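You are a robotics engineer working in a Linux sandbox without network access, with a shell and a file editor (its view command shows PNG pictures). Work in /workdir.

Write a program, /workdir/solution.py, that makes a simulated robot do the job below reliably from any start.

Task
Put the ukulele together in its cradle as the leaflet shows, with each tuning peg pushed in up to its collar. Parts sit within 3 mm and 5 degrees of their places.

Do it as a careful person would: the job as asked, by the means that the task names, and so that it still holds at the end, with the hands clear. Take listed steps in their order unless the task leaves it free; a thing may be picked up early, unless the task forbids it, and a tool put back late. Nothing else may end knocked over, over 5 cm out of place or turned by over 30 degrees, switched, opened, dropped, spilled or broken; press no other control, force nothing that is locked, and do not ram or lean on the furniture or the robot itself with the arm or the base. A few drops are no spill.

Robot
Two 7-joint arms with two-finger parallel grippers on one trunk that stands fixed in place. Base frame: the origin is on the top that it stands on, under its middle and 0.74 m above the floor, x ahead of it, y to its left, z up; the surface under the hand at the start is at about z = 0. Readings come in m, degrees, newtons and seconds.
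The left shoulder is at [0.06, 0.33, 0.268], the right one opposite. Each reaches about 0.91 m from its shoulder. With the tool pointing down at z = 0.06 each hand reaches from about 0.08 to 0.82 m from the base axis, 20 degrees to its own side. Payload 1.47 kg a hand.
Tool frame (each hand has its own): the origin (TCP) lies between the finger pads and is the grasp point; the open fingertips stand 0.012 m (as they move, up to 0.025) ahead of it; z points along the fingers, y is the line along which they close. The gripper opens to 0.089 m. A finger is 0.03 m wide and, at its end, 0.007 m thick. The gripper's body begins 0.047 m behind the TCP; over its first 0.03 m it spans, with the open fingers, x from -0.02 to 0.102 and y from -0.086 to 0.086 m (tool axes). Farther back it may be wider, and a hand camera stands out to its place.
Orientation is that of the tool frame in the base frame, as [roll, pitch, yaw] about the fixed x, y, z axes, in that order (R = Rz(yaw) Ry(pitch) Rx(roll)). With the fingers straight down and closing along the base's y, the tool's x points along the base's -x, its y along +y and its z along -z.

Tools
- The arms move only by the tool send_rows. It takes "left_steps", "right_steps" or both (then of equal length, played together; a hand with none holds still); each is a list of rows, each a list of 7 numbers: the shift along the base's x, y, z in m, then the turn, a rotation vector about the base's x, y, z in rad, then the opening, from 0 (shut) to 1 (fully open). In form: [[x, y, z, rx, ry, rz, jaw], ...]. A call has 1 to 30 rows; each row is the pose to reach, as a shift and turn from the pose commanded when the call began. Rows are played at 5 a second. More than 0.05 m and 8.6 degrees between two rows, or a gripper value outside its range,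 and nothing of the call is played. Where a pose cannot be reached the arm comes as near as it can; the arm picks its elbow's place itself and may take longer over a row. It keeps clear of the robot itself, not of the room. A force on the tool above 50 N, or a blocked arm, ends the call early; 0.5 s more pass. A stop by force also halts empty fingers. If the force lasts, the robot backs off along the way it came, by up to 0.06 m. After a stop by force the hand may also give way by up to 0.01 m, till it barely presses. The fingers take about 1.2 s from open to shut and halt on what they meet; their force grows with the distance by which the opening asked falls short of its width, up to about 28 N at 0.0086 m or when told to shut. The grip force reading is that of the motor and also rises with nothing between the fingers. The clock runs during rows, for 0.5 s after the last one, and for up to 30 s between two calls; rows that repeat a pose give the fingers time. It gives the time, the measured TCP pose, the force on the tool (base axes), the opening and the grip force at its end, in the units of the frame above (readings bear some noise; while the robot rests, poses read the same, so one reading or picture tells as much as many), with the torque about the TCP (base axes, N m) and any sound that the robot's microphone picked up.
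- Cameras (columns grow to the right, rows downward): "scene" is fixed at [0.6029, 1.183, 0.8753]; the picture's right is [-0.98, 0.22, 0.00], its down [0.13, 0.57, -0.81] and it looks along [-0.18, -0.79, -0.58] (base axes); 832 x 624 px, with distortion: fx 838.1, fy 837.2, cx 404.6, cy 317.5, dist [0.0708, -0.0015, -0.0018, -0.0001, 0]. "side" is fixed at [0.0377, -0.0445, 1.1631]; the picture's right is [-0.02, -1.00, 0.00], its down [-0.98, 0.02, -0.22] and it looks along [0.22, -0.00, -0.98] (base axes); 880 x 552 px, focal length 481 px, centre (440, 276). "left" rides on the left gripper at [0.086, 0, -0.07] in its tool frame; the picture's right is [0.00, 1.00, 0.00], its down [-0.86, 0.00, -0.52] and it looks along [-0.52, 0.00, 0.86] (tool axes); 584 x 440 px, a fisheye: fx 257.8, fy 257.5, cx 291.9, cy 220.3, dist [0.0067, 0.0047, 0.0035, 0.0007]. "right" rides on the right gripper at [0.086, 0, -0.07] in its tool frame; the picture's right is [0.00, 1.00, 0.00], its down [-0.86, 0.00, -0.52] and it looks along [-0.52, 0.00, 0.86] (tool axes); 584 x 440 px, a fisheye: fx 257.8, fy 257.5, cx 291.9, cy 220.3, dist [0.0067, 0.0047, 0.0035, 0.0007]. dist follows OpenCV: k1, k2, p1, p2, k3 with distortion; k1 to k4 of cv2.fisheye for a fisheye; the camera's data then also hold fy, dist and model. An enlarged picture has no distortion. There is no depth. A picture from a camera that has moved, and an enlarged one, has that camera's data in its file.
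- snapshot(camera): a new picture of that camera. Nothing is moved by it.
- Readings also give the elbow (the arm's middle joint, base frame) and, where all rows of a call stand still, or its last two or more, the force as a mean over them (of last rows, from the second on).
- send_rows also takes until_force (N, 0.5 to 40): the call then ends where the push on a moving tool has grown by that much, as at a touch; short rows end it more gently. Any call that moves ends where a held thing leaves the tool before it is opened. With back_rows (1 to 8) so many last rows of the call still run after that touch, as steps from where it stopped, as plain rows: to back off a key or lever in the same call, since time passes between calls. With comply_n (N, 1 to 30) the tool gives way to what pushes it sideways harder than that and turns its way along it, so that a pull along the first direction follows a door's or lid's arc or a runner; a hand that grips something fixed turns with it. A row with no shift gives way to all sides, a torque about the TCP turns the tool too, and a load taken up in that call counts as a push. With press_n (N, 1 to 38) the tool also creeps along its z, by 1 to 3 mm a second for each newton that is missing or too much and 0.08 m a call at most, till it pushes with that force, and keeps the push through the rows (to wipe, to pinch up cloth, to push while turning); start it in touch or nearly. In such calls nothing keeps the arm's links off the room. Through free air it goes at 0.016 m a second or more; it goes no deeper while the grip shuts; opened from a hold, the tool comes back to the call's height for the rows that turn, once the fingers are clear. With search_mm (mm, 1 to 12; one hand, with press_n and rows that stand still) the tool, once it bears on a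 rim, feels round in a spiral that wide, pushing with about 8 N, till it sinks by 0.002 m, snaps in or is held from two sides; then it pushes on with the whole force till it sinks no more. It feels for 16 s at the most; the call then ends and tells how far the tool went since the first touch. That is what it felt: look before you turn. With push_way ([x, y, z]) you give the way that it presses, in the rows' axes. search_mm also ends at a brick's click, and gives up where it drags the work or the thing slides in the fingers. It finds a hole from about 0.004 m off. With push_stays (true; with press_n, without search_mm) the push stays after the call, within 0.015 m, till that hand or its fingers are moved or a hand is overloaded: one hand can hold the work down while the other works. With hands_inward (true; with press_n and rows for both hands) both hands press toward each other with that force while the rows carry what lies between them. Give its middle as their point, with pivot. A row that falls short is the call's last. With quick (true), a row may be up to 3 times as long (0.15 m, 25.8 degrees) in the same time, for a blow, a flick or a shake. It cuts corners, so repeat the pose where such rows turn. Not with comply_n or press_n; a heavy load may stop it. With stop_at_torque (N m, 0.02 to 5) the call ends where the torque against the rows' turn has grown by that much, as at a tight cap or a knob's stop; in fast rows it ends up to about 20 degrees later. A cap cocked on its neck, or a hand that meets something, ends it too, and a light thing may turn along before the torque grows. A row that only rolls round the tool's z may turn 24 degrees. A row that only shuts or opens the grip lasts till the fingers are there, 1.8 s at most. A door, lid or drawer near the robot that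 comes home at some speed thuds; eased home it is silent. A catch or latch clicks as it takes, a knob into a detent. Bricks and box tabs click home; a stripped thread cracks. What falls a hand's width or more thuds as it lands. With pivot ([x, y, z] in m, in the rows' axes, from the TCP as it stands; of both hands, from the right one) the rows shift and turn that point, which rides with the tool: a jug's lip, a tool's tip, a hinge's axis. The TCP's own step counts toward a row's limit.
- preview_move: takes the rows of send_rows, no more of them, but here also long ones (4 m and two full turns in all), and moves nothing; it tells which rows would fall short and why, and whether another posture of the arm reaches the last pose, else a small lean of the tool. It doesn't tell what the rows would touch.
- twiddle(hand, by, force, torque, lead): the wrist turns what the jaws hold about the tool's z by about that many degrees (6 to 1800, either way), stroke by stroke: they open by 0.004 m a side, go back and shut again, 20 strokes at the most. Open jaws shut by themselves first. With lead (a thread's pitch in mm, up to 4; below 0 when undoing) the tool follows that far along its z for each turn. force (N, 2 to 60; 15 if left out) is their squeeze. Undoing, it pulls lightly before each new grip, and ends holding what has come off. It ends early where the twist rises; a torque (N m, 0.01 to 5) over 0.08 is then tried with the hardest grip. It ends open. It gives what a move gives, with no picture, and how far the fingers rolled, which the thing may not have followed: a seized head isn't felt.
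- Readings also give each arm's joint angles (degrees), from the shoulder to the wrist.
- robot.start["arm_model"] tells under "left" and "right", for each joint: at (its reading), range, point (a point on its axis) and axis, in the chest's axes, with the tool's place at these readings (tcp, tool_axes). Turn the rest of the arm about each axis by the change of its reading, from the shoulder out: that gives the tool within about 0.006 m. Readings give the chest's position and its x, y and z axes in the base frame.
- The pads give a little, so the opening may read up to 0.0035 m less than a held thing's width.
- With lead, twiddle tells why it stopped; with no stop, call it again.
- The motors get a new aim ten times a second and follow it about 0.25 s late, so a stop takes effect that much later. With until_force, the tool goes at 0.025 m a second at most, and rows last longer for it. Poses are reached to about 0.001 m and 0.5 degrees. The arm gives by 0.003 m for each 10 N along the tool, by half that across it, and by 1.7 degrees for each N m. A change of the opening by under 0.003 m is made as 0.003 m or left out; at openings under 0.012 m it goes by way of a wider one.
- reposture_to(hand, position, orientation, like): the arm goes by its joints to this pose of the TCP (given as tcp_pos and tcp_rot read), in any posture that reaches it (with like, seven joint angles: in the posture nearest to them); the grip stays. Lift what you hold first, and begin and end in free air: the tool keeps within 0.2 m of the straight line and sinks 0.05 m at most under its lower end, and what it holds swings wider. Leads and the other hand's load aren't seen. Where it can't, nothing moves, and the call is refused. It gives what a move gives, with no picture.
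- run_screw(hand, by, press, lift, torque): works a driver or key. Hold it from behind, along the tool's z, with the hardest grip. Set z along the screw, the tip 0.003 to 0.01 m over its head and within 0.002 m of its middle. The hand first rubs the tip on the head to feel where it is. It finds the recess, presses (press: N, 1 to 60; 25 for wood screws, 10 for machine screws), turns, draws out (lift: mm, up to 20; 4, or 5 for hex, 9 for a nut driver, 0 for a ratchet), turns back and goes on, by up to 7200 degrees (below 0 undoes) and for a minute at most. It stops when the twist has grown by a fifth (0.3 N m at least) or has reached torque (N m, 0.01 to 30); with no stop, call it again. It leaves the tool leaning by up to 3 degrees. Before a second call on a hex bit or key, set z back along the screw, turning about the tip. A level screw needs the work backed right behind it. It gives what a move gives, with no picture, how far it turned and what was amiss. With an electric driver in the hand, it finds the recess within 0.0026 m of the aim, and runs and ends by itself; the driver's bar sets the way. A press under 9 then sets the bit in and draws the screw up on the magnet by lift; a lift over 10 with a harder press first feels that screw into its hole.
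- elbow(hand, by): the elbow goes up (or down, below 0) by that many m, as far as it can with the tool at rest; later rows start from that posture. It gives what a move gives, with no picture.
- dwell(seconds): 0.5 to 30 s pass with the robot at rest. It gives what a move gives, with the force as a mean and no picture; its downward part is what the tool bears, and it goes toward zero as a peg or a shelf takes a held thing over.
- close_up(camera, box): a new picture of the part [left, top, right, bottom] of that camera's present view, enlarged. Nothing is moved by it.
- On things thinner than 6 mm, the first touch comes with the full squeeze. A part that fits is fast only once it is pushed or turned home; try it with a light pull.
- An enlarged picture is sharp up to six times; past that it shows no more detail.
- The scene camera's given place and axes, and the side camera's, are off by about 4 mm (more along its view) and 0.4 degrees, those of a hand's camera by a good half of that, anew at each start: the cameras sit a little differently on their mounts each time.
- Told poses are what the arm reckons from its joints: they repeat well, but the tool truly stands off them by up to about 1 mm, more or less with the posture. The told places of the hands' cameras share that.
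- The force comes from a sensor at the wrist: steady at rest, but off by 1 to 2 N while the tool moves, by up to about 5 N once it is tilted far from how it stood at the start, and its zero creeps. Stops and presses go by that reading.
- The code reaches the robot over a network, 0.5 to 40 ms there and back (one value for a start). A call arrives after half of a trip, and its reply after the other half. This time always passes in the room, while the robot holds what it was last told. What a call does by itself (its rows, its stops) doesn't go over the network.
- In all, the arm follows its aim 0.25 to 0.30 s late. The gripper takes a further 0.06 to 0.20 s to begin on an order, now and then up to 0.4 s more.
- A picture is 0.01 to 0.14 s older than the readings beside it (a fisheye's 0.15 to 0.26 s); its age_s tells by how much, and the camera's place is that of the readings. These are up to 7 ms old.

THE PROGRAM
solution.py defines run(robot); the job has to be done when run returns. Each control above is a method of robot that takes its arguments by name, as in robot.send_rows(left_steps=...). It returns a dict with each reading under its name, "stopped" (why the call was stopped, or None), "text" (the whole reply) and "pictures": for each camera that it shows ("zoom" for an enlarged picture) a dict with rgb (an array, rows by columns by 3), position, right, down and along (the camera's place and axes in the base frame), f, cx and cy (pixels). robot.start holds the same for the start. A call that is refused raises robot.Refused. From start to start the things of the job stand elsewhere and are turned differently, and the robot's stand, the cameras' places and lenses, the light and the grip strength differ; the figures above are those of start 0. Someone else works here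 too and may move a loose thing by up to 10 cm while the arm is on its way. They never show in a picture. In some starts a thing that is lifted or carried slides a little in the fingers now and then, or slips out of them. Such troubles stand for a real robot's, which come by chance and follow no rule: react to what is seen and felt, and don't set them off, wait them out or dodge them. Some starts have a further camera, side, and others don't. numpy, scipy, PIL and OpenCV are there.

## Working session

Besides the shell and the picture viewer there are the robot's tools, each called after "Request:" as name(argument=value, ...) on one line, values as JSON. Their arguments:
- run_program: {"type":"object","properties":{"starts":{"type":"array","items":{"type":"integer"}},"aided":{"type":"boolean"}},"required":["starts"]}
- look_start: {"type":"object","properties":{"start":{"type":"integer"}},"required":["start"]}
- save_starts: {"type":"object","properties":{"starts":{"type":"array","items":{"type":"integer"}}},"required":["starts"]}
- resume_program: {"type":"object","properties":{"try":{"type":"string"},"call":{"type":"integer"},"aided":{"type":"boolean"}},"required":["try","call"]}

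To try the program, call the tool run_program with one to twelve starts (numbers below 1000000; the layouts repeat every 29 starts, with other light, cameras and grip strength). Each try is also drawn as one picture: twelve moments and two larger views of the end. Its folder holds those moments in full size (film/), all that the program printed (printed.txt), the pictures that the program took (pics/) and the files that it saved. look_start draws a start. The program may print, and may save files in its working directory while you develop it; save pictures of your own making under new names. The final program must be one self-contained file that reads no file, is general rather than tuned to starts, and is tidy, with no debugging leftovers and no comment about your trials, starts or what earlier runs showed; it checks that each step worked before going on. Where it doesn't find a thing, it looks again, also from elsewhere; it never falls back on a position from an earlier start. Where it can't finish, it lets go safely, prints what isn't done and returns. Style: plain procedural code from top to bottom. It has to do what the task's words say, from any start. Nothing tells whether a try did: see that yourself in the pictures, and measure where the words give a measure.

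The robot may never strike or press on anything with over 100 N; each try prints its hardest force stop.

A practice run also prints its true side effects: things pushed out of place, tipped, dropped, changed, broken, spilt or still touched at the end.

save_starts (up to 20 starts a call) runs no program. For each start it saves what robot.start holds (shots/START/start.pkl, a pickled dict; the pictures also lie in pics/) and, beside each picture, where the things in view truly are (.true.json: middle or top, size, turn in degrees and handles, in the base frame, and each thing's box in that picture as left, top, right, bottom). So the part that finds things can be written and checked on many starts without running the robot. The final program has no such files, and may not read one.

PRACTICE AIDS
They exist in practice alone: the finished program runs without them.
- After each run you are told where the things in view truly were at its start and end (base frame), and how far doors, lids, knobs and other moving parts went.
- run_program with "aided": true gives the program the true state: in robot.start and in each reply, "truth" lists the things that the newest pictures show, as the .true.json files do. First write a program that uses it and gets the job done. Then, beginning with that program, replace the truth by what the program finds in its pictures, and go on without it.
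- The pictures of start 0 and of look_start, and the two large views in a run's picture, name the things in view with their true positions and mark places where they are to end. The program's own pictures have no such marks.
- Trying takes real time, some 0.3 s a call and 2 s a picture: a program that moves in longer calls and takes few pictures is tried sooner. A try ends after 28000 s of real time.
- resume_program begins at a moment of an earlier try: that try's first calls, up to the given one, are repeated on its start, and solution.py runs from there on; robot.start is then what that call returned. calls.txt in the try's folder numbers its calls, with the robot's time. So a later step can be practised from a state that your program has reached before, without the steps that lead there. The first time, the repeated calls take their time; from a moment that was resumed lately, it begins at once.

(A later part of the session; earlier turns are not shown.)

```bash
cd /workdir; wc src/*.py; cat src/a_base.py src/b_shape.py
```

```text
    97    367   2717 src/a_base.py
    80    467   3744 src/b_shape.py
   126    834   6720 src/c_parts.py
    53    320   2826 src/c_parts2.py
   184   1260  10169 src/d_fit.py
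   149   1085   8689 src/d_look.py
    67    434   3081 src/e_arm.py
   132   1047   7524 src/f_room.py
   200   1157   9884 src/g_move.py
   170    976   8363 src/h_survey.py
   236   1820  13352 src/i_plan.py
   224   1374  11188 src/j_pick.py
   328   2144  16840 src/k_fit.py
   178    917   8616 src/m_run.py
  2224  14202 113713 total
"""Assemble the ukulele kit in its cradle, in the order of the leaflet.

Parts are found in hand-camera pictures and located by fitting their edges.
Each one is gripped, measured again in the fingers together with its seat,
fed in under force control and checked afterwards.
Poses are 4x4 matrices in metres; the shapes of the parts are given in mm.
"""
import contextlib
import functools
import itertools
from types import SimpleNamespace as Record

import cv2
import numpy as np
from numpy.linalg import inv
from scipy.interpolate import CubicSpline
from scipy.linalg import block_diag
from scipy.optimize import least_squares
from scipy.sparse.csgraph import shortest_path
from scipy.spatial import ConvexHull, KDTree
from scipy.spatial.distance import cdist
from scipy.spatial.transform import Rotation

MM = 0.001
DEG = np.pi / 180
UP = np.array([0.0, 0.0, 1.0])
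HANDS = ("left", "right")
PLANES = {"x": (1, 2), "y": (2, 0), "z": (0, 1)}


# ---------------------------------------------------------------- poses

def shift(x=0.0, y=0.0, z=0.0):
    pose = np.eye(4)
    pose[:3, 3] = x, y, z
    return pose


def shift_mm(x=0.0, y=0.0, z=0.0):
    return shift(x * MM, y * MM, z * MM)


def turn(axis, degrees):
    pose = np.eye(4)
    i, j = PLANES[axis]
    pose[i, i] = pose[j, j] = np.cos(degrees * DEG)
    pose[j, i] = np.sin(degrees * DEG)
    pose[i, j] = -pose[j, i]
    return pose


def apply(pose, points):
    return np.asarray(points, float) @ pose[:3, :3].T + pose[:3, 3]


def norm(vectors):
    return np.linalg.norm(vectors, axis=-1)


def unit(vectors):
    return np.asarray(vectors, float) / (norm(vectors)[..., None] + 1e-12)


def nudged(pose, step):
    """The pose after a shift and a turn about its own origin, in base axes."""
    new = pose.copy()
    new[:3, :3] = Rotation.from_rotvec(step[3:]).as_matrix() @ pose[:3, :3]
    new[:3, 3] += step[:3]
    return new


def step_between(start, end):
    """The shift and rotation vector that nudge start to end."""
    spin = Rotation.from_matrix(end[:3, :3] @ start[:3, :3].T).as_rotvec()
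    return np.concatenate([end[:3, 3] - start[:3, 3], spin])


def gap(start, end):
    """Distance in mm and angle in degrees between two poses."""
    step = step_between(start, end)
    return norm(step[:3]) / MM, norm(step[3:]) / DEG


def by_cost(options):
    """Options, each with its cost in front, from the cheapest to the dearest."""
    return sorted(options, key=lambda option: option[0])


def cheapest(options):
    return by_cost(options)[0]


def spread(mm, degrees):
    """Standard deviations of a pose; each argument is one number or three."""
    return np.concatenate([np.ones(3) * mm * MM, np.ones(3) * degrees * DEG])


# ---------------------------------------------------------------- shapes

def solid(points, drawn=True):
    """A convex piece: its edges (ends and face normals), its face planes and points on its skin."""
    points = np.array(points, float) * MM
    hull = ConvexHull(points)
    edges, skin = [], [points]
    for face, neighbours in enumerate(hull.neighbors):
        triangle = points[hull.simplices[face]]
        count = int(np.ptp(triangle, axis=0).max() / (2 * MM)) + 1
        i, j = np.triu_indices(count + 1)
        skin.append(np.c_[i, j - i, count - j] @ triangle / count)
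        for corner, other in enumerate(neighbours):
            first, second = hull.equations[[face, other], :3]
            if drawn and other > face and first @ second < 0.9995:
                edges.append([*np.delete(triangle, corner, axis=0), first, second, 0])
    return Record(edges=edges, solids=[np.unique(hull.equations.round(7), axis=0)], skin=skin)


def line(points, normal=UP, closed=True, light=0):
    """Edges in a face, as of a marking or a hole; light is 1 if their left side is the lighter, -1 if the right."""
    points = np.array(points, float) * MM
    pairs = list(zip(points, np.roll(points, -1, axis=0)))[:None if closed else -1]
    return Record(edges=[[a, b, normal, normal, light] for a, b in pairs], solids=[], skin=[points])


def corners(xs, ys, zs):
    return list(itertools.product(xs, ys, zs))


def block(xs, ys, zs, drawn=True):
    return solid(corners(xs, ys, zs), drawn)


def both(half, middle=0.0):
    return middle - half, middle + half


def at_height(points, z):
    return [(x, y, z) for x, y in points]


def rectangle(xs, ys, z):
    return at_height([(xs[0], ys[0]), (xs[1], ys[0]), (xs[1], ys[1]), (xs[0], ys[1])], z)


def circle(radius, centre, axis=2, sides=24):
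    angles = np.arange(sides) * 2 * np.pi / sides
    flat = np.c_[radius * np.cos(angles), radius * np.sin(angles), np.zeros(sides)]
    return list(np.roll(flat, axis + 1, axis=1) + centre)


def turned(profile, centre=(0, 0, 0), axis=2, sides=20, drawn=True):
    """A convex piece as from a lathe; the profile lists (radius, place along the axis)."""
    rims = [circle(radius, centre + along * np.eye(3)[axis], axis, sides) for radius, along in profile]
    return solid(np.vstack(rims), drawn)


def thinned(points, spacing):
    return points[np.unique(np.round(points / spacing).astype(int), axis=0, return_index=True)[1]]


def model_of(pieces, spacing=1.0):
    """Join pieces into a model: points along all edges, the solids that hide them, and a skin of points."""
    samples = []
    for a, b, first, second, light in (edge for piece in pieces for edge in piece.edges):
        count = max(1, int(norm(b - a) / (spacing * MM)))
        traits = [unit(b - a), first, second, light * np.cross(first, unit(b - a))]
        samples += [[a + share * (b - a), *traits] for share in (np.arange(count) + 0.5) / count]
    point, way, first, second, lighter = np.array(samples, float).reshape(-1, 5, 3).transpose(1, 0, 2)
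    bend = np.sum(first * second, axis=1)
    skin = np.vstack([points for piece in pieces for points in piece.skin])
    box = np.c_[np.vstack([np.eye(3), -np.eye(3)]), np.r_[-skin.max(axis=0), skin.min(axis=0)]]
    rarity = np.sum(np.abs(way @ way[::3].T) > 0.9, axis=1, initial=1) ** -0.6
    return Record(point=point, way=way, weight=rarity * len(rarity) / (rarity.sum() + 1e-9), first=first, second=second, lighter=lighter,
                  smooth=(bend > 0.8) & (bend < 0.9999), box=box, hull=skin[ConvexHull(skin).vertices],
                  solids=[planes for piece in pieces for planes in piece.solids],
                  skin=np.vstack([thinned(skin, 2.5 * MM), thinned(point, 1.5 * MM)]))
```

```bash
cd /workdir; cat src/c_parts.py src/c_parts2.py
```

```text
# ---------------------------------------------------------------- the kit
# In each model x is the long axis and z = 0 the top face (for a peg, its axis).

HALF_OUTLINE = np.array([
    (-119.5, 0.0), (-116.3, 23.9), (-105.6, 47.8), (-89.4, 65.8), (-69.8, 76.9), (-48.0, 80.9),
    (-25.7, 76.9), (-9.2, 68.2), (1.1, 59.4), (12.4, 51.5), (25.0, 48.9), (38.0, 50.9),
    (52.1, 57.6), (69.0, 60.8), (86.1, 58.3), (102.7, 49.4), (114.2, 37.5), (120.0, 27.1)])


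def outline(inset=0.0, count=200):
    """The outline of body and soundboard, clockwise from one end of the flat front to the other."""
    knots = np.vstack([HALF_OUTLINE[:0:-1] * [1, -1], HALF_OUTLINE])
    lengths = np.r_[0, np.cumsum(norm(np.diff(knots, axis=0)))]
    curve, along = CubicSpline(lengths, knots), np.linspace(0, lengths[-1], count)
    points = curve(along) + inset * unit(curve(along, 1))[:, ::-1] * [1, -1]
    return np.minimum(points, [120 - inset, np.inf])


def pin(x, y, height):
    return turned([(3.1, 0), (3.1, height - 1.9), (1.7, height)], (x, y, 0), sides=16)


def body_model(*extras):
    mortise = [(120, 26), (120, 8.03), (104.1, 13.42), (104.1, -13.42), (120, -8.03), (120, -26)]
    neck_block = [(115, 22), (96.1, 22), (96.1, -22), (115, -22)]
    pocket = np.array([(-30.7, 72), (-30.7, 53.8), (-25.06, 53.8), (-25.06, 64.3),
                       (-14.33, 64.3), (-14.33, 53.8), (-8.7, 53.8), (-8.7, 61)])
    rim = outline(), outline(3.54)[2:-2], mortise, neck_block
    pieces = [line(at_height(points, 0), closed=False) for points in rim]
    pieces += [line(at_height(pocket * [1, side], -3), closed=False) for side in both(1)]
    pieces += [block((-30.7, -8.7), (54 * side, 68 * side), (-49, -3), False) for side in both(1)]
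    pieces += [line(corners([120], [y], (-30, 0)), (1, 0, 0), False) for y in both(8.03)]
    pieces.append(block((96.1, 119.9), both(22), (-49, 0), False))
    wall = np.stack([outline(0.2, 33), outline(3.5, 33)], axis=1)
    for stretch in np.concatenate([wall[:-1], wall[1:]], axis=1):
        pieces.append(solid(at_height(stretch, 0) + at_height(stretch, -52), False))
    return model_of([*pieces, *extras], 2)


def cradle_model():
    """The cradle, in the frame of the body that it holds."""
    pieces = [block((-139.5, 132), both(100), (-60, -52)), block((132, 270), both(32), (-60, -52)),
              block((243, 268), both(31.5), (-53, -22))]
    return model_of(pieces + [block((243, 268), (19 * side, 32 * side), (-53, -4)) for side in both(1)], 2)


def board_model():
    pieces = [line(at_height(outline(inset), 0), light=light) for inset, light in ((0.83, 1), (2.87, -1))]
    pieces += [line(circle(23, (45.16, 0, 0), sides=72), light=-1)] + [pin(-51.65, y, 8.4) for y in both(28)]
    edge = outline(0, 33)[16:]
    for pair in zip(edge[:-1], edge[1:]):
        strip = np.vstack([pair, np.multiply(pair, [1, -1])])
        pieces.append(solid(at_height(strip, 0) + at_height(strip, -3.3) + at_height(strip * 0.95, -10), False))
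    return model_of(pieces, 2)


def neck_model():
    pieces = [solid(corners([0], both(7.76), (-39.3, -3.4)) + corners([-16], both(13.1), (-39.3, -3.4))),
              solid(corners([0], both(22), (-9.4, 0)) + corners([172.3], both(18), (-9.4, 0)), False),
              solid(corners([179.1], both(17.8), (-16.2, 0)) + corners([191.4], both(28.05), (-24.5, -6.3)), False),
              line([(0, -22, 0), (172.3, -18, 0), (172.3, 18, 0), (0, 22, 0)]),
              line([(191.4, -28.05, -6.3), (179.1, -17.8, 0), (179.1, 17.8, 0), (191.4, 28.05, -6.3)], closed=False),
              block((191.4, 289), both(28.05), (-24.5, -6.3)), pin(20.64, 0, 5.8), pin(128.35, 0, 5.8),
              solid(corners((0, 179), both(17.5), [-9]) + corners((0, 179), both(9), [-22]), False),
              block((0.2, 22), both(14), (-43, -9), False)]
    for side in both(1):
        pieces.append(line(rectangle((200, 277), (8.1 * side, 17.9 * side), -6.3)))
        pieces += [line(circle(3.9, (x, 28.05 * side, -14.5), axis=1), (0, side, 0)) for x in (216.4, 261.2)]
    return model_of(pieces, 1.5)


def fretboard_model():
    pieces = [solid(corners([-101.2], both(22.76), (-5.4, 0)) + corners([101], both(17.94), (-5.4, 0)))]
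    pieces += [line(circle(3.5, (x, 0, 0)), light=-1) for x in (-50.67, 57.64)]
    for fret, side in itertools.product(range(1, 15), both(1)):
        x = 101.06 - 345.26 * (1 - 2 ** (-fret / 12)) + 0.84 * side
        pieces.append(line(corners([x], both(18.7 - 0.022 * x), [0.6]), closed=False, light=side))
    return model_of(pieces, 2)


def ring_model():
    pieces = [turned([(28.8, -4), (28.8, 0)], sides=72), turned([(20.5, -12), (22.5, -10), (22.5, -4)], drawn=False),
              line(circle(18.2, (0, 0, -12), sides=72), -UP)]
    inlay = (18.2, 0), (21.0, -1), (22.45, 1), (25.0, -1), (26.45, 1)
    return model_of(pieces + [line(circle(radius, (0, 0, 0), sides=72), light=light) for radius, light in inlay], 2)


def bridge_model():
    pieces = [block(both(35.9), both(11.8), (-9, 0)), line(rectangle(both(20), both(2.3), 0), light=-1)]
    return model_of(pieces + [line(circle(3.5, (x, 0, 0)), light=-1) for x in both(28)])


def bar_model(length, width):
    return model_of([block(both(length / 2), both(width / 2), (-16, 0))])


def peg_model():
    button = []
    for a, b in itertools.product(np.linspace(0, np.pi / 2, 4), repeat=2):
        x, y, z = 4.06 * (np.array([np.cos(a) * np.cos(b), np.sin(a) * np.cos(b), np.sin(b)]) - 1)
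        button += corners(both(9.53 + x, -18.5), both(10.56 + y), both(4.55 + z))
    profiles = [(3.96, -10), (3.96, -4)], [(3.96, -5), (5.7, -3.06), (5.7, 0)], [(3.48, -1), (3.48, 24.5), (1.67, 26.5)]
    return model_of([solid(button)] + [turned(profile, axis=0) for profile in profiles], 0.7)


def rack_model():
    pieces = [block(both(70), both(45), (-4.5, 0))]
    for x, y in itertools.product(both(40), both(28)):
        pieces += [block(both(4.9, x - 18.8), both(4.9, y), (-2, 10.7)),
                   block(both(5.9, x + 14.2), both(7, y), (-2, 11.6))]
        pieces += [block(both(5.9, x + 14.2), both(1.85, y + cheek), (-2, 17.3)) for cheek in both(6.05)]
    return model_of(pieces, 1.5)


def holder_model():
    slots = [line(rectangle(xs, both(half), 0), light=-1) for xs, half in (((-56, -15), 2.7), ((16, 55), 3.6))]
    return model_of([block(both(59.5), both(9), (-12, 0))] + slots, 1.5)


def leaflet_model():
    """The leaflet's sloping face; it leans back toward y from its foot on the x axis."""
    face = [(-210, 153, 265), (-210, 0, 0), (210, 0, 0), (210, 153, 265)]
    return model_of([line(face, unit([0, -265, 153]), closed=False),
                     solid(face + corners(both(210), [193], [0]), False)], 4)


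# Colours as (middle, width) of log red/green, log green/blue and log brightness, against the table's.
MAHOGANY = (0.52, 0.38, 0.1), (0.17, 0.2, 0.6)
ROSEWOOD = (0.21, 0.18, -0.3), (0.1, 0.12, 0.7)
SPRUCE = (0.26, 0.5, 0.6), (0.1, 0.18, 0.4)
WHITE = (0.1, 0.17, 0.95), (0.1, 0.13, 0.35)
BLACK = (0.04, 0.04, -1.0), (0.12, 0.14, 0.4)
SHEEN = (0.06, 0.06, -0.15), (0.1, 0.12, 0.6)
TABLE = (0.0, 0.0, -0.1), (0.07, 0.08, 0.6)

ONE_WAY = [np.eye(4)]
TWO_WAYS = [np.eye(4), turn("z", 180)]
FOUR_WAYS = TWO_WAYS + [turn("x", 180), turn("y", 180)]


def lying(height, roll=0):
    return shift_mm(z=height) @ turn("x", roll)


def kind_of(model, colours, patch, lies, twins=ONE_WAY, topple=0):
    """A kind of thing: its colours and where they show, how it may lie, the turns that leave it the same,
    and how far it rolls when it topples."""
    middle = (model.skin.min(axis=0) + model.skin.max(axis=0)) / 2
    twins = [shift(*middle) @ twin @ shift(*-middle) for twin in twins]
    return Record(model=model, colours=colours, patch=np.array(patch, float) * MM, lies=lies, twins=twins,
                  topple=topple, middle=middle, hull=model.hull, size=np.ptp(model.skin, axis=0).max())


def bar_kind(length, width, colours):
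    patch = corners(np.linspace(-0.42, 0.42, 9) * length, [0], [-8])
    return kind_of(bar_model(length, width), colours, patch, [lying(16), lying(width / 2, 90)], FOUR_WAYS, 90)


KINDS = {
    "leaflet": kind_of(leaflet_model(), [WHITE], corners(range(-200, 201, 10), [8], [14]), [lying(0)]),
    "body": kind_of(body_model(), [MAHOGANY], at_height(outline(22, 40), 0), [lying(60)]),
    "soundboard": kind_of(board_model(), [SPRUCE], at_height(outline(14, 40), 0), [lying(20)]),
    "neck": kind_of(neck_model(), [MAHOGANY], corners(range(5, 285, 10), [0], [0]), [lying(48)]),
    "fretboard": kind_of(fretboard_model(), [ROSEWOOD], corners(range(-95, 96, 7), both(10), [0]), [lying(14)]),
    "rack": kind_of(rack_model(), [SPRUCE], corners(range(-60, 61, 12), (-41, 0, 41), [0]), [lying(4.5)]),
    "holder": kind_of(holder_model(), [SPRUCE], corners(range(-55, 56, 10), both(6), [0]), [lying(12)], TWO_WAYS),
    "rosette": kind_of(ring_model(), [ROSEWOOD], circle(23.7, (0, 0, 0)), [lying(12)],
                       [turn("z", angle) for angle in range(0, 360, 15)], 180),
    "bridge": kind_of(bridge_model(), [ROSEWOOD], corners(range(-30, 31, 6), both(7.5), [0]), [lying(9)], TWO_WAYS),
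    "brace": bar_kind(128, 10, [SPRUCE]),
    "peg": kind_of(peg_model(), [WHITE], corners((-23, -18, -14), (-5, 0, 5), [0]), [lying(17), lying(7)],
                   [np.eye(4), turn("x", 180)]),
    "saddle": bar_kind(39, 4, [WHITE]),
    "string guide": bar_kind(36, 6, [BLACK, SHEEN]),
}
CRADLE = cradle_model()
BODY_ON_PLATE = body_model(line(rectangle((-139.5, 132), both(99.8), -53.1)))
```

```bash
cd /workdir; cat src/d_fit.py src/d_look.py
```

```text
# ---------------------------------------------------------------- fitting edges

def pixels(view, points):
    """Where base-frame points lie in an undistorted picture."""
    local = apply(inv(view.pose), points)
    return view.f * local[..., :2] / np.maximum(local[..., 2:], 1e-4) + view.centre


def in_picture(view, spots, margin=2):
    size = np.array(view.image.shape[1::-1])
    return np.all((spots > margin) & (spots < size - 1 - margin), axis=-1)


def colours_at(image, spots):
    spots = spots.astype(np.float32)
    return cv2.remap(image, spots[..., 0], spots[..., 1], cv2.INTER_LINEAR, borderMode=cv2.BORDER_REPLICATE)


def pierces(planes, eye, points):
    """Which lines from the points to the eye pass through a convex solid."""
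    height = points @ planes[:, :3].T + planes[:, 3] + 0.05 * MM
    slope = (eye - points) @ planes[:, :3].T
    crossing = -height / np.where(slope == 0, 1e-12, slope)
    enters = np.where(slope < 0, crossing, 0).max(axis=1, initial=0)
    return enters < np.where(slope >= 0, crossing, 1).min(axis=1, initial=1)


def hidden_by(screens, eye, points):
    """Which of the points are hidden from the eye by the screens, each a model with its pose."""
    hidden = np.zeros(len(points), bool)
    for model, pose in screens:
        own_eye, own_points = apply(inv(pose), eye), apply(inv(pose), points)
        near = np.flatnonzero(pierces(model.box, own_eye, own_points))
        for planes in model.solids if len(near) else []:
            if np.max(planes[:, :3] @ own_eye + planes[:, 3]) > 0:
                hidden[near] |= pierces(planes, own_eye, own_points[near])
    return hidden


def visible_edges(model, pose, view, screens=()):
    """Indices of the model's edge points that the view should show."""
    eye = view.pose[:3, 3]
    sight = unit(apply(inv(pose), eye) - model.point)
    first, second = np.sum(sight * model.first, axis=1), np.sum(sight * model.second, axis=1)
    shown = np.where(model.smooth, first * second < 0, np.maximum(first, second) > 0.03)
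    shown &= np.abs(np.sum(sight * model.way, axis=1)) < 0.97
    points = apply(pose, model.point)
    index = np.flatnonzero(shown & in_picture(view, pixels(view, points), 4))
    return index[~hidden_by([(model, pose), *view.screens, *screens], eye, points[index])]


def find_edges(model, pose, view, index, reach):
    """Search across the model's edges, up to reach metres to either side.

    Gives the edge points, the direction in which each was searched, how far that
    way the picture's edge lies, how clear it is (0 to 1) and the size of a pixel.
    """
    points = apply(pose, model.point[index])
    ways = model.way[index] @ pose[:3, :3].T
    across = unit(np.cross(ways, points - view.pose[:3, 3]))
    spots = pixels(view, points)
    tangent = unit(pixels(view, points + ways * 1e-4) - spots)
    normal = tangent[:, ::-1] * [1, -1]
    pixel = 1e-4 / (np.sum((pixels(view, points + across * 1e-4) - spots) * normal, axis=1) + 1e-9)
    span = max(reach / np.median(np.abs(pixel)), 2.5)
    stride = max(0.7, span / 24)
    steps = np.arange(-int(span / stride) - 2, int(span / stride) + 3) * stride
    lanes = spots[:, None] + steps[None, :, None] * normal[:, None]
    profile = sum(colours_at(view.image, lanes + side * tangent[:, None]) for side in (-2, -1, 0, 1, 2)) / 5
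    change = profile[:, 2:] - profile[:, :-2]
    lighter = np.sum((model.lighter[index] @ pose[:3, :3].T) * across, axis=1) * pixel
    contrast = norm(change) * (lighter[:, None] * change.sum(axis=2) >= 0)
    before, peak, after = contrast[:, :-2], contrast[:, 1:-1], contrast[:, 2:]
    clarity = np.where((peak >= before) & (peak > after), peak ** 2 / (peak ** 2 + view.grain ** 2), 0)
    merit = clarity * peak ** 0.25 * np.exp(-1.5 * (steps[2:-2] / span) ** 2)
    best = np.arange(len(index)), merit.argmax(axis=1)
    curve = np.minimum(before[best] - 2 * peak[best] + after[best], -1e-6)
    fine = np.clip(0.5 * (before[best] - after[best]) / curve, -1, 1)
    return points, across, (steps[2:-2][best[1]] + fine * stride) * pixel, clarity[best], np.abs(pixel)


def edge_equations(model, pose, view, index, reach, *centres):
    """Weighted linear equations for nudges about some centres that lay the model on the picture's edges."""
    points, across, offset, clarity, pixel = find_edges(model, pose, view, index, reach)
    scale = np.maximum(0.3 * reach, 0.6 * pixel)
    weight = clarity / np.sqrt(1 + (offset / scale) ** 4) / (2 * scale)
    return np.hstack([np.c_[across, np.cross(points - centre, across)] for centre in centres]) * weight[:, None], offset * weight


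def edge_score(model, pose, views, screens=()):
    """The share of the model's visible edges that the pictures confirm; edges of a rare direction count more."""
    confirmed, expected = 0.0, 0.0
    for view in views:
        index = visible_edges(model, pose, view, screens)
        if len(index):
            _, _, offset, clarity, pixel = find_edges(model, pose, view, index, 0.5 * MM)
            confirmed += model.weight[index] @ (clarity * np.exp(-(offset / np.maximum(0.4 * MM, 1.1 * pixel)) ** 2))
            expected += model.weight[index].sum()
    return confirmed / max(expected, 40)


def altered(record, **changes):
    return Record(**{**vars(record), **changes})


def guess_of(model, pose, doubt, frame=None):
    """A pose to be refined. doubt is its spread along and about the axes of a frame, by default at its middle."""
    frame = shift(*apply(pose, model.point.mean(axis=0))) if frame is None else frame
    return Record(model=model, pose=pose, doubt=doubt, frame=frame, anchor=inv(pose) @ frame, score=0.0)


def fit(guesses, views, screens=(), reach=1.5):
    """The guesses, refined together on the pictures' edges, each with its edge score.

    The views of a second arm may be a little off as a whole; that error is fitted too.
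    """
    error = guess_of(None, np.eye(4), spread(1, 0.15), guesses[-1].frame)
    guesses = [altered(guess) for guess in guesses]
    unknowns, pairs = [*guesses, error], list(itertools.product(guesses, views))
    centres = [each.frame[:3, 3] for each in unknowns]
    belief = block_diag(*[np.kron(np.eye(2), each.frame[:3, :3].T) / each.doubt[:, None] for each in unknowns])

    def corrected(view):
        return view if view.arm is views[0].arm else altered(view, pose=error.pose @ view.pose)

    def hiding(guess):
        return [*screens, *[(other.model, other.pose) for other in guesses if other is not guess]]

    for radius in np.geomspace(reach, 0.35, 2 + int(np.log2(reach / 0.35) * 1.5)) * MM:
        shown = [visible_edges(guess.model, guess.pose, corrected(view), hiding(guess)) for guess, view in pairs]
        for _ in range(3):
            system = [(belief, belief @ np.concatenate([step_between(each.pose @ each.anchor, each.frame) for each in unknowns]))]
            for (guess, view), index in zip(pairs, shown):
                if len(index):
                    rows, sides = edge_equations(guess.model, guess.pose, corrected(view), index, radius, *centres)
                    moved = [1.0 * (each is guess) for each in guesses] + [-1.0 * (view.arm is not views[0].arm)]
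                    system.append((rows * np.repeat(moved, 6), sides))
            rows, sides = (np.concatenate(column) for column in zip(*system))
            for each, step in zip(unknowns, np.linalg.lstsq(rows, sides, rcond=None)[0].reshape(-1, 6)):
                each.pose = nudged(each.pose @ each.anchor, step) @ inv(each.anchor)
    for guess in guesses:
        guess.score = edge_score(guess.model, guess.pose, map(corrected, views), hiding(guess))
    return guesses


def edge_field(colours):
    """For each pixel a complex number: twice the angle of the colour gradient, and its clarity from 0 to 1."""
    down, right = np.gradient(np.log(colours + 4), axis=(0, 1))
    doubled = (right + 1j * down) ** 2
    return doubled.sum(axis=2) / (np.abs(doubled).sum(axis=2) + 0.03 ** 2)


def rough_fit(guess, views, screens=(), rounds=12):
    """The guess, moved by a random search to where its edges run along the pictures', with its score."""
    chance, model, probes = np.random.default_rng(0), guess.model, []
    for view in views:
        index = visible_edges(model, guess.pose, view, screens)
        if len(index) > 20:
            running = np.cumsum(model.weight[index])
            index = index[np.searchsorted(running, np.linspace(0, running[-1], 80))]
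        shrink = max(1, round(0.7 * MM * view.f / norm((guess.frame - view.pose)[:3, 3])))
        if shrink not in view.fields:
            small = cv2.GaussianBlur(view.image, (0, 0), shrink - 0.6)[::shrink, ::shrink]
            view.fields[shrink] = edge_field(small) * view.open[::shrink, ::shrink]
        points = np.vstack([model.point[index], model.point[index] + 1e-4 * model.way[index]])
        probes.append((view, shrink, apply(inv(guess.anchor), points)))
    steps = np.zeros((10, 6))
    for reach in np.geomspace(1.2, 0.2, rounds):
        jumps = chance.normal(size=(140, 6)) * (chance.random((140, 6)) < 0.5) * chance.uniform(0.3, 1, (140, 1))
        steps = np.vstack([steps, np.repeat(steps, 14, axis=0) + reach * jumps])
        shifts, turns = np.split(steps * guess.doubt, 2, axis=1)
        turns, scores = Rotation.from_rotvec(turns).as_matrix(), np.zeros(len(steps))
        for view, shrink, points in probes:
            moved = apply(guess.frame, points @ turns.transpose(0, 2, 1) + shifts[:, None])
            spots, ahead = np.split(pixels(view, moved) / shrink, 2, axis=1)
            tangent, field = (ahead - spots) @ [1, 1j] + 1e-12, view.fields[shrink]
            columns, rows = np.clip(spots + 0.5, 0, np.array(field.shape[::-1]) - 1).astype(int).transpose(2, 0, 1)
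            scores -= (field[rows, columns] * tangent.conj() / tangent).real.sum(axis=1)
        scores = scores / max(60, sum(len(probe[2]) / 2 for probe in probes)) - 0.005 * norm(steps) ** 2
        steps = steps[np.argsort(-scores)[:10]]
    pose = guess.frame @ nudged(np.eye(4), steps[0] * guess.doubt) @ inv(guess.anchor)
    return altered(guess, pose=pose, score=scores.max())


# ---------------------------------------------------------------- finding things

def tint(colours):
    red, green, blue = np.moveaxis(np.log(colours + 4), -1, 0)
    return np.stack([red - green, green - blue, (red + green + blue) / 3], axis=-1)


def table_tint(image):
    tints = tint(image[::4, ::4]).reshape(-1, 3)
    return np.median(tints[(np.abs(tints[:, 0] + tints[:, 1]) < 0.3) & (tints[:, 2] < 5.1)], axis=0)


def likeness(view, colours, colour):
    middle, width = np.float32(colour)
    return np.exp(-0.5 * np.sum(((tint(colours) - view.table - middle) / width) ** 2, axis=-1))


def laid_flat(view, height, cell):
    """The picture as it falls on a level plane: the grid's corner, its colours, and which cells it shows."""
    eye, (rows, columns) = view.pose[:3, 3], view.image.shape[:2]
    lens = np.array([[view.f, 0, view.centre[0]], [0, view.f, view.centre[1]], [0, 0, 1]]) @ view.pose[:3, :3].T
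    rays = np.array(corners((0, columns), (0, rows), [1])) @ np.linalg.inv(lens).T
    ends = eye[:2] + (eye[2] - height) * np.clip(rays[:, :2] / np.maximum(-rays[:, 2:], 0.01), -0.9, 0.9)
    corner, size = ends.min(axis=0), (np.ptp(ends, axis=0) / cell + 9).astype(int).tolist()
    plane = lens @ np.c_[np.eye(3)[:, :2] * cell, [*corner, height] - eye]
    image = cv2.GaussianBlur(view.image, (0, 0), max(0.3, 0.6 * cell * view.f / (eye[2] - height)))
    flags = cv2.INTER_LINEAR | cv2.WARP_INVERSE_MAP
    seen = cv2.warpPerspective(view.open, plane, size, flags=flags)
    return corner, cv2.warpPerspective(image, plane, size, flags=flags, borderMode=cv2.BORDER_REPLICATE), seen


def plan_of(kind, lie):
    """A thing's plan view in complex numbers: its height, edge points with their weights, and its coloured patch.

    Beyond the thing's ends the weights are reversed, since its long edges must stop there.
    """
    model = kind.model
    first, second = model.first @ lie[2, :3], model.second @ lie[2, :3]
    edge, way = apply(lie, model.point), model.way @ lie[:3, :3].T
    shown = np.where(model.smooth, first * second < 1e-6, np.maximum(first, second) > 0.1) & (np.abs(way[:, 2]) < 0.7)
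    height = np.median(edge[shown, 2])
    shown &= np.abs(edge[:, 2] - height) < 8 * MM
    edge, way, patch = edge[shown, :2] @ [1, 1j], way[shown, :2] @ [1, 1j], apply(lie, kind.patch)[:, :2] @ [1, 1j]
    running = np.cumsum(np.sum(np.abs((way[:, None] / way).real) > 0.9, axis=1) ** -0.6)
    chosen = np.searchsorted(running, np.linspace(0, running[-1], 48, endpoint=False))
    lengthwise = chosen[np.abs(way[chosen].real) > 0.95][::2]
    beyond = [end + 1j * edge[lengthwise].imag for end in (edge.real.min() - 6 * MM, edge.real.max() + 6 * MM)]
    weights = np.r_[-way[chosen] ** 2, np.full(2 * len(lengthwise), 0.7)] / len(chosen)
    return height, np.concatenate([edge[chosen], *beyond]), weights, patch


def sightings(kind, lie, view):
    """Likely poses of a thing that lies so, from the match of its plan view with one picture, as (merit, pose)."""
    height, edge, weights, patch = plan_of(kind, lie)
    cell, anchor = np.clip(kind.size / 90, 1.3 * MM, 3 * MM), patch[len(patch) // 2]
    corner, colours, seen = laid_flat(view, height, cell)
    border = int((1.3 * kind.size + 6 * MM) / cell)
    field = np.pad(seen * edge_field(colours), border)
    alike = np.pad(np.max([likeness(view, colours, colour) for colour in kind.colours], axis=0), border)
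    promise = (alike * np.minimum(cv2.blur(np.abs(field), (border // 5, border // 5)), 0.4)).ravel()
    seeds = np.flatnonzero(promise > 0.1)
    best, angle = np.zeros(alike.size, np.float32), np.zeros(alike.size)
    upright = sum((lie @ twin @ inv(lie))[2, 2] > 0.9 for twin in kind.twins)
    for yaw in np.arange(0, 360 / upright, np.clip(cell / kind.size * 200, 2, 7.5)):
        spin = np.exp(1j * yaw * DEG)
        steps = [np.round((places - anchor) * spin / cell) for places in (patch[::2], edge)]
        inside, rim = [(step.imag * alike.shape[1] + step.real).astype(int) for step in steps]
        stencil = np.conj(weights * spin ** 2).astype(np.complex64)
        tried = seeds[(field.take(seeds[:, None] + rim[::5]) @ stencil[::5]).real > 0.04]
        merit = (field.take(tried[:, None] + rim) @ stencil).real + 0.5 * alike.take(tried[:, None] + inside).mean(axis=1)
        better = merit > best[tried]
        best[tried[better]], angle[tried[better]] = merit[better], yaw
    peaks = np.flatnonzero((best == cv2.dilate(best.reshape(alike.shape), np.ones((7, 7))).ravel()) & (best > 0.55))
    places = corner + cell * (np.c_[peaks % alike.shape[1], peaks // alike.shape[1]] - border)
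    return [(best[peak], shift(*place) @ turn("z", angle[peak]) @ shift(-anchor.real, -anchor.imag) @ lie)
            for peak, place in zip(peaks, places)]


def views_of(point, views, screens):
    """The views that show a point, the closest first."""
    showing = [view for view in views if in_picture(view, pixels(view, point), 12)
               and not hidden_by([*view.screens, *screens], view.pose[:3, 3], point[None])[0]]
    return sorted(showing, key=lambda view: norm(point - view.pose[:3, 3]) / view.f)


def colour_score(kind, pose, views):
    """How well each of the thing's colours shows in the view that suits it best."""
    patches = [(view, colours_at(view.image, pixels(view, apply(pose, kind.patch))[None])) for view in views]
    return np.prod([max(likeness(view, patch, colour).mean() for view, patch in patches) for colour in kind.colours])


def unexplained(view, screens):
    """The view with the edges of known things struck out."""
    rest = view.open.copy()
    for model, pose in screens:
        index = visible_edges(model, pose, view, [screen for screen in screens if screen[1] is not pose])
        columns, rows = np.round(pixels(view, apply(pose, model.point[index]))).astype(int).T
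        rest[rows, columns] = 0
    return altered(view, open=cv2.erode(rest, np.ones((5, 5))), fields={})


def search(kind, views, screens, floors=(0,), tries=60):
    """The places where the pictures may show a thing of this kind, best first, as (score, pose)."""
    views = [unexplained(view, screens) for view in views]
    seen = [(merit, pose, view) for view in views for lie in kind.lies for floor in floors
            for merit, pose in sightings(kind, shift_mm(z=floor) @ lie, view)]
    checked, found = [], []
    for _, pose, view in sorted(seen, key=lambda entry: -entry[0]):
        patch = apply(pose, kind.patch)
        top = np.r_[patch.mean(axis=0)[:2], patch[:, 2].max() + 3 * MM]
        if len(checked) == tries or any(np.abs(patch - other).max() < 3 * MM for other in checked):
            continue
        if views_of(top, [view], screens):
            checked.append(patch)
            near = views_of(top, views, screens)
            guess = rough_fit(guess_of(kind.model, pose, spread((3, 3, 5), (8, 8, 3))), near[:4], screens, rounds=8)
            pose, score = guess.pose, guess.score
            sunk = max(0, -apply(pose, kind.hull)[:, 2].min() / MM - 3)
            found.append((score * (min(len(near), 3) / 3 * colour_score(kind, pose, near)) ** 0.25 - 0.03 * sunk, pose))
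    distinct = []
    for score, pose in sorted(found, key=lambda entry: -entry[0]):
        if all(norm(apply(pose, kind.middle) - apply(other, kind.middle)) > 18 * MM for _, other in distinct):
            distinct.append((score, pose))
    return distinct


def calibrate(model, expected, views):
    """The correction of a hand camera's mount, and the pose of the model, on which its views agree."""
    unknown, sights = np.zeros(12), []

    def seen_from(view, unknown):
        return view.pose @ inv(view.told @ nudged(np.eye(4), unknown[:6])) @ nudged(expected, unknown[6:])

    def misfit(unknown):
        errors = np.concatenate([rows @ step_between(pose, seen_from(view, unknown)) for view, pose, rows in sights])
        return np.r_[errors / (1 + errors ** 2) ** 0.3, unknown / np.r_[spread(3, 0.3), spread((9, 9, 0.5), (0.1, 0.1, 3))]]

    for doubt in spread(4, (1, 1, 1.5)), spread(2, 0.5):
        sights.clear()
        for view in views:
            guess = guess_of(model, seen_from(view, unknown), doubt)
            fits = [fit([start], [view])[0] for start in (guess, rough_fit(guess, [view], rounds=25))]
            pose = max(fits, key=lambda each: each.score).pose
            rows = edge_equations(model, pose, view, visible_edges(model, pose, view), 0.5 * MM, pose[:3, 3])[0]
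            sights.append((view, pose, rows * edge_score(model, pose, [view]) ** 4))
        unknown = least_squares(misfit, unknown, x_scale=1e-3).x
    return nudged(np.eye(4), unknown[:6]), nudged(expected, unknown[6:])
```

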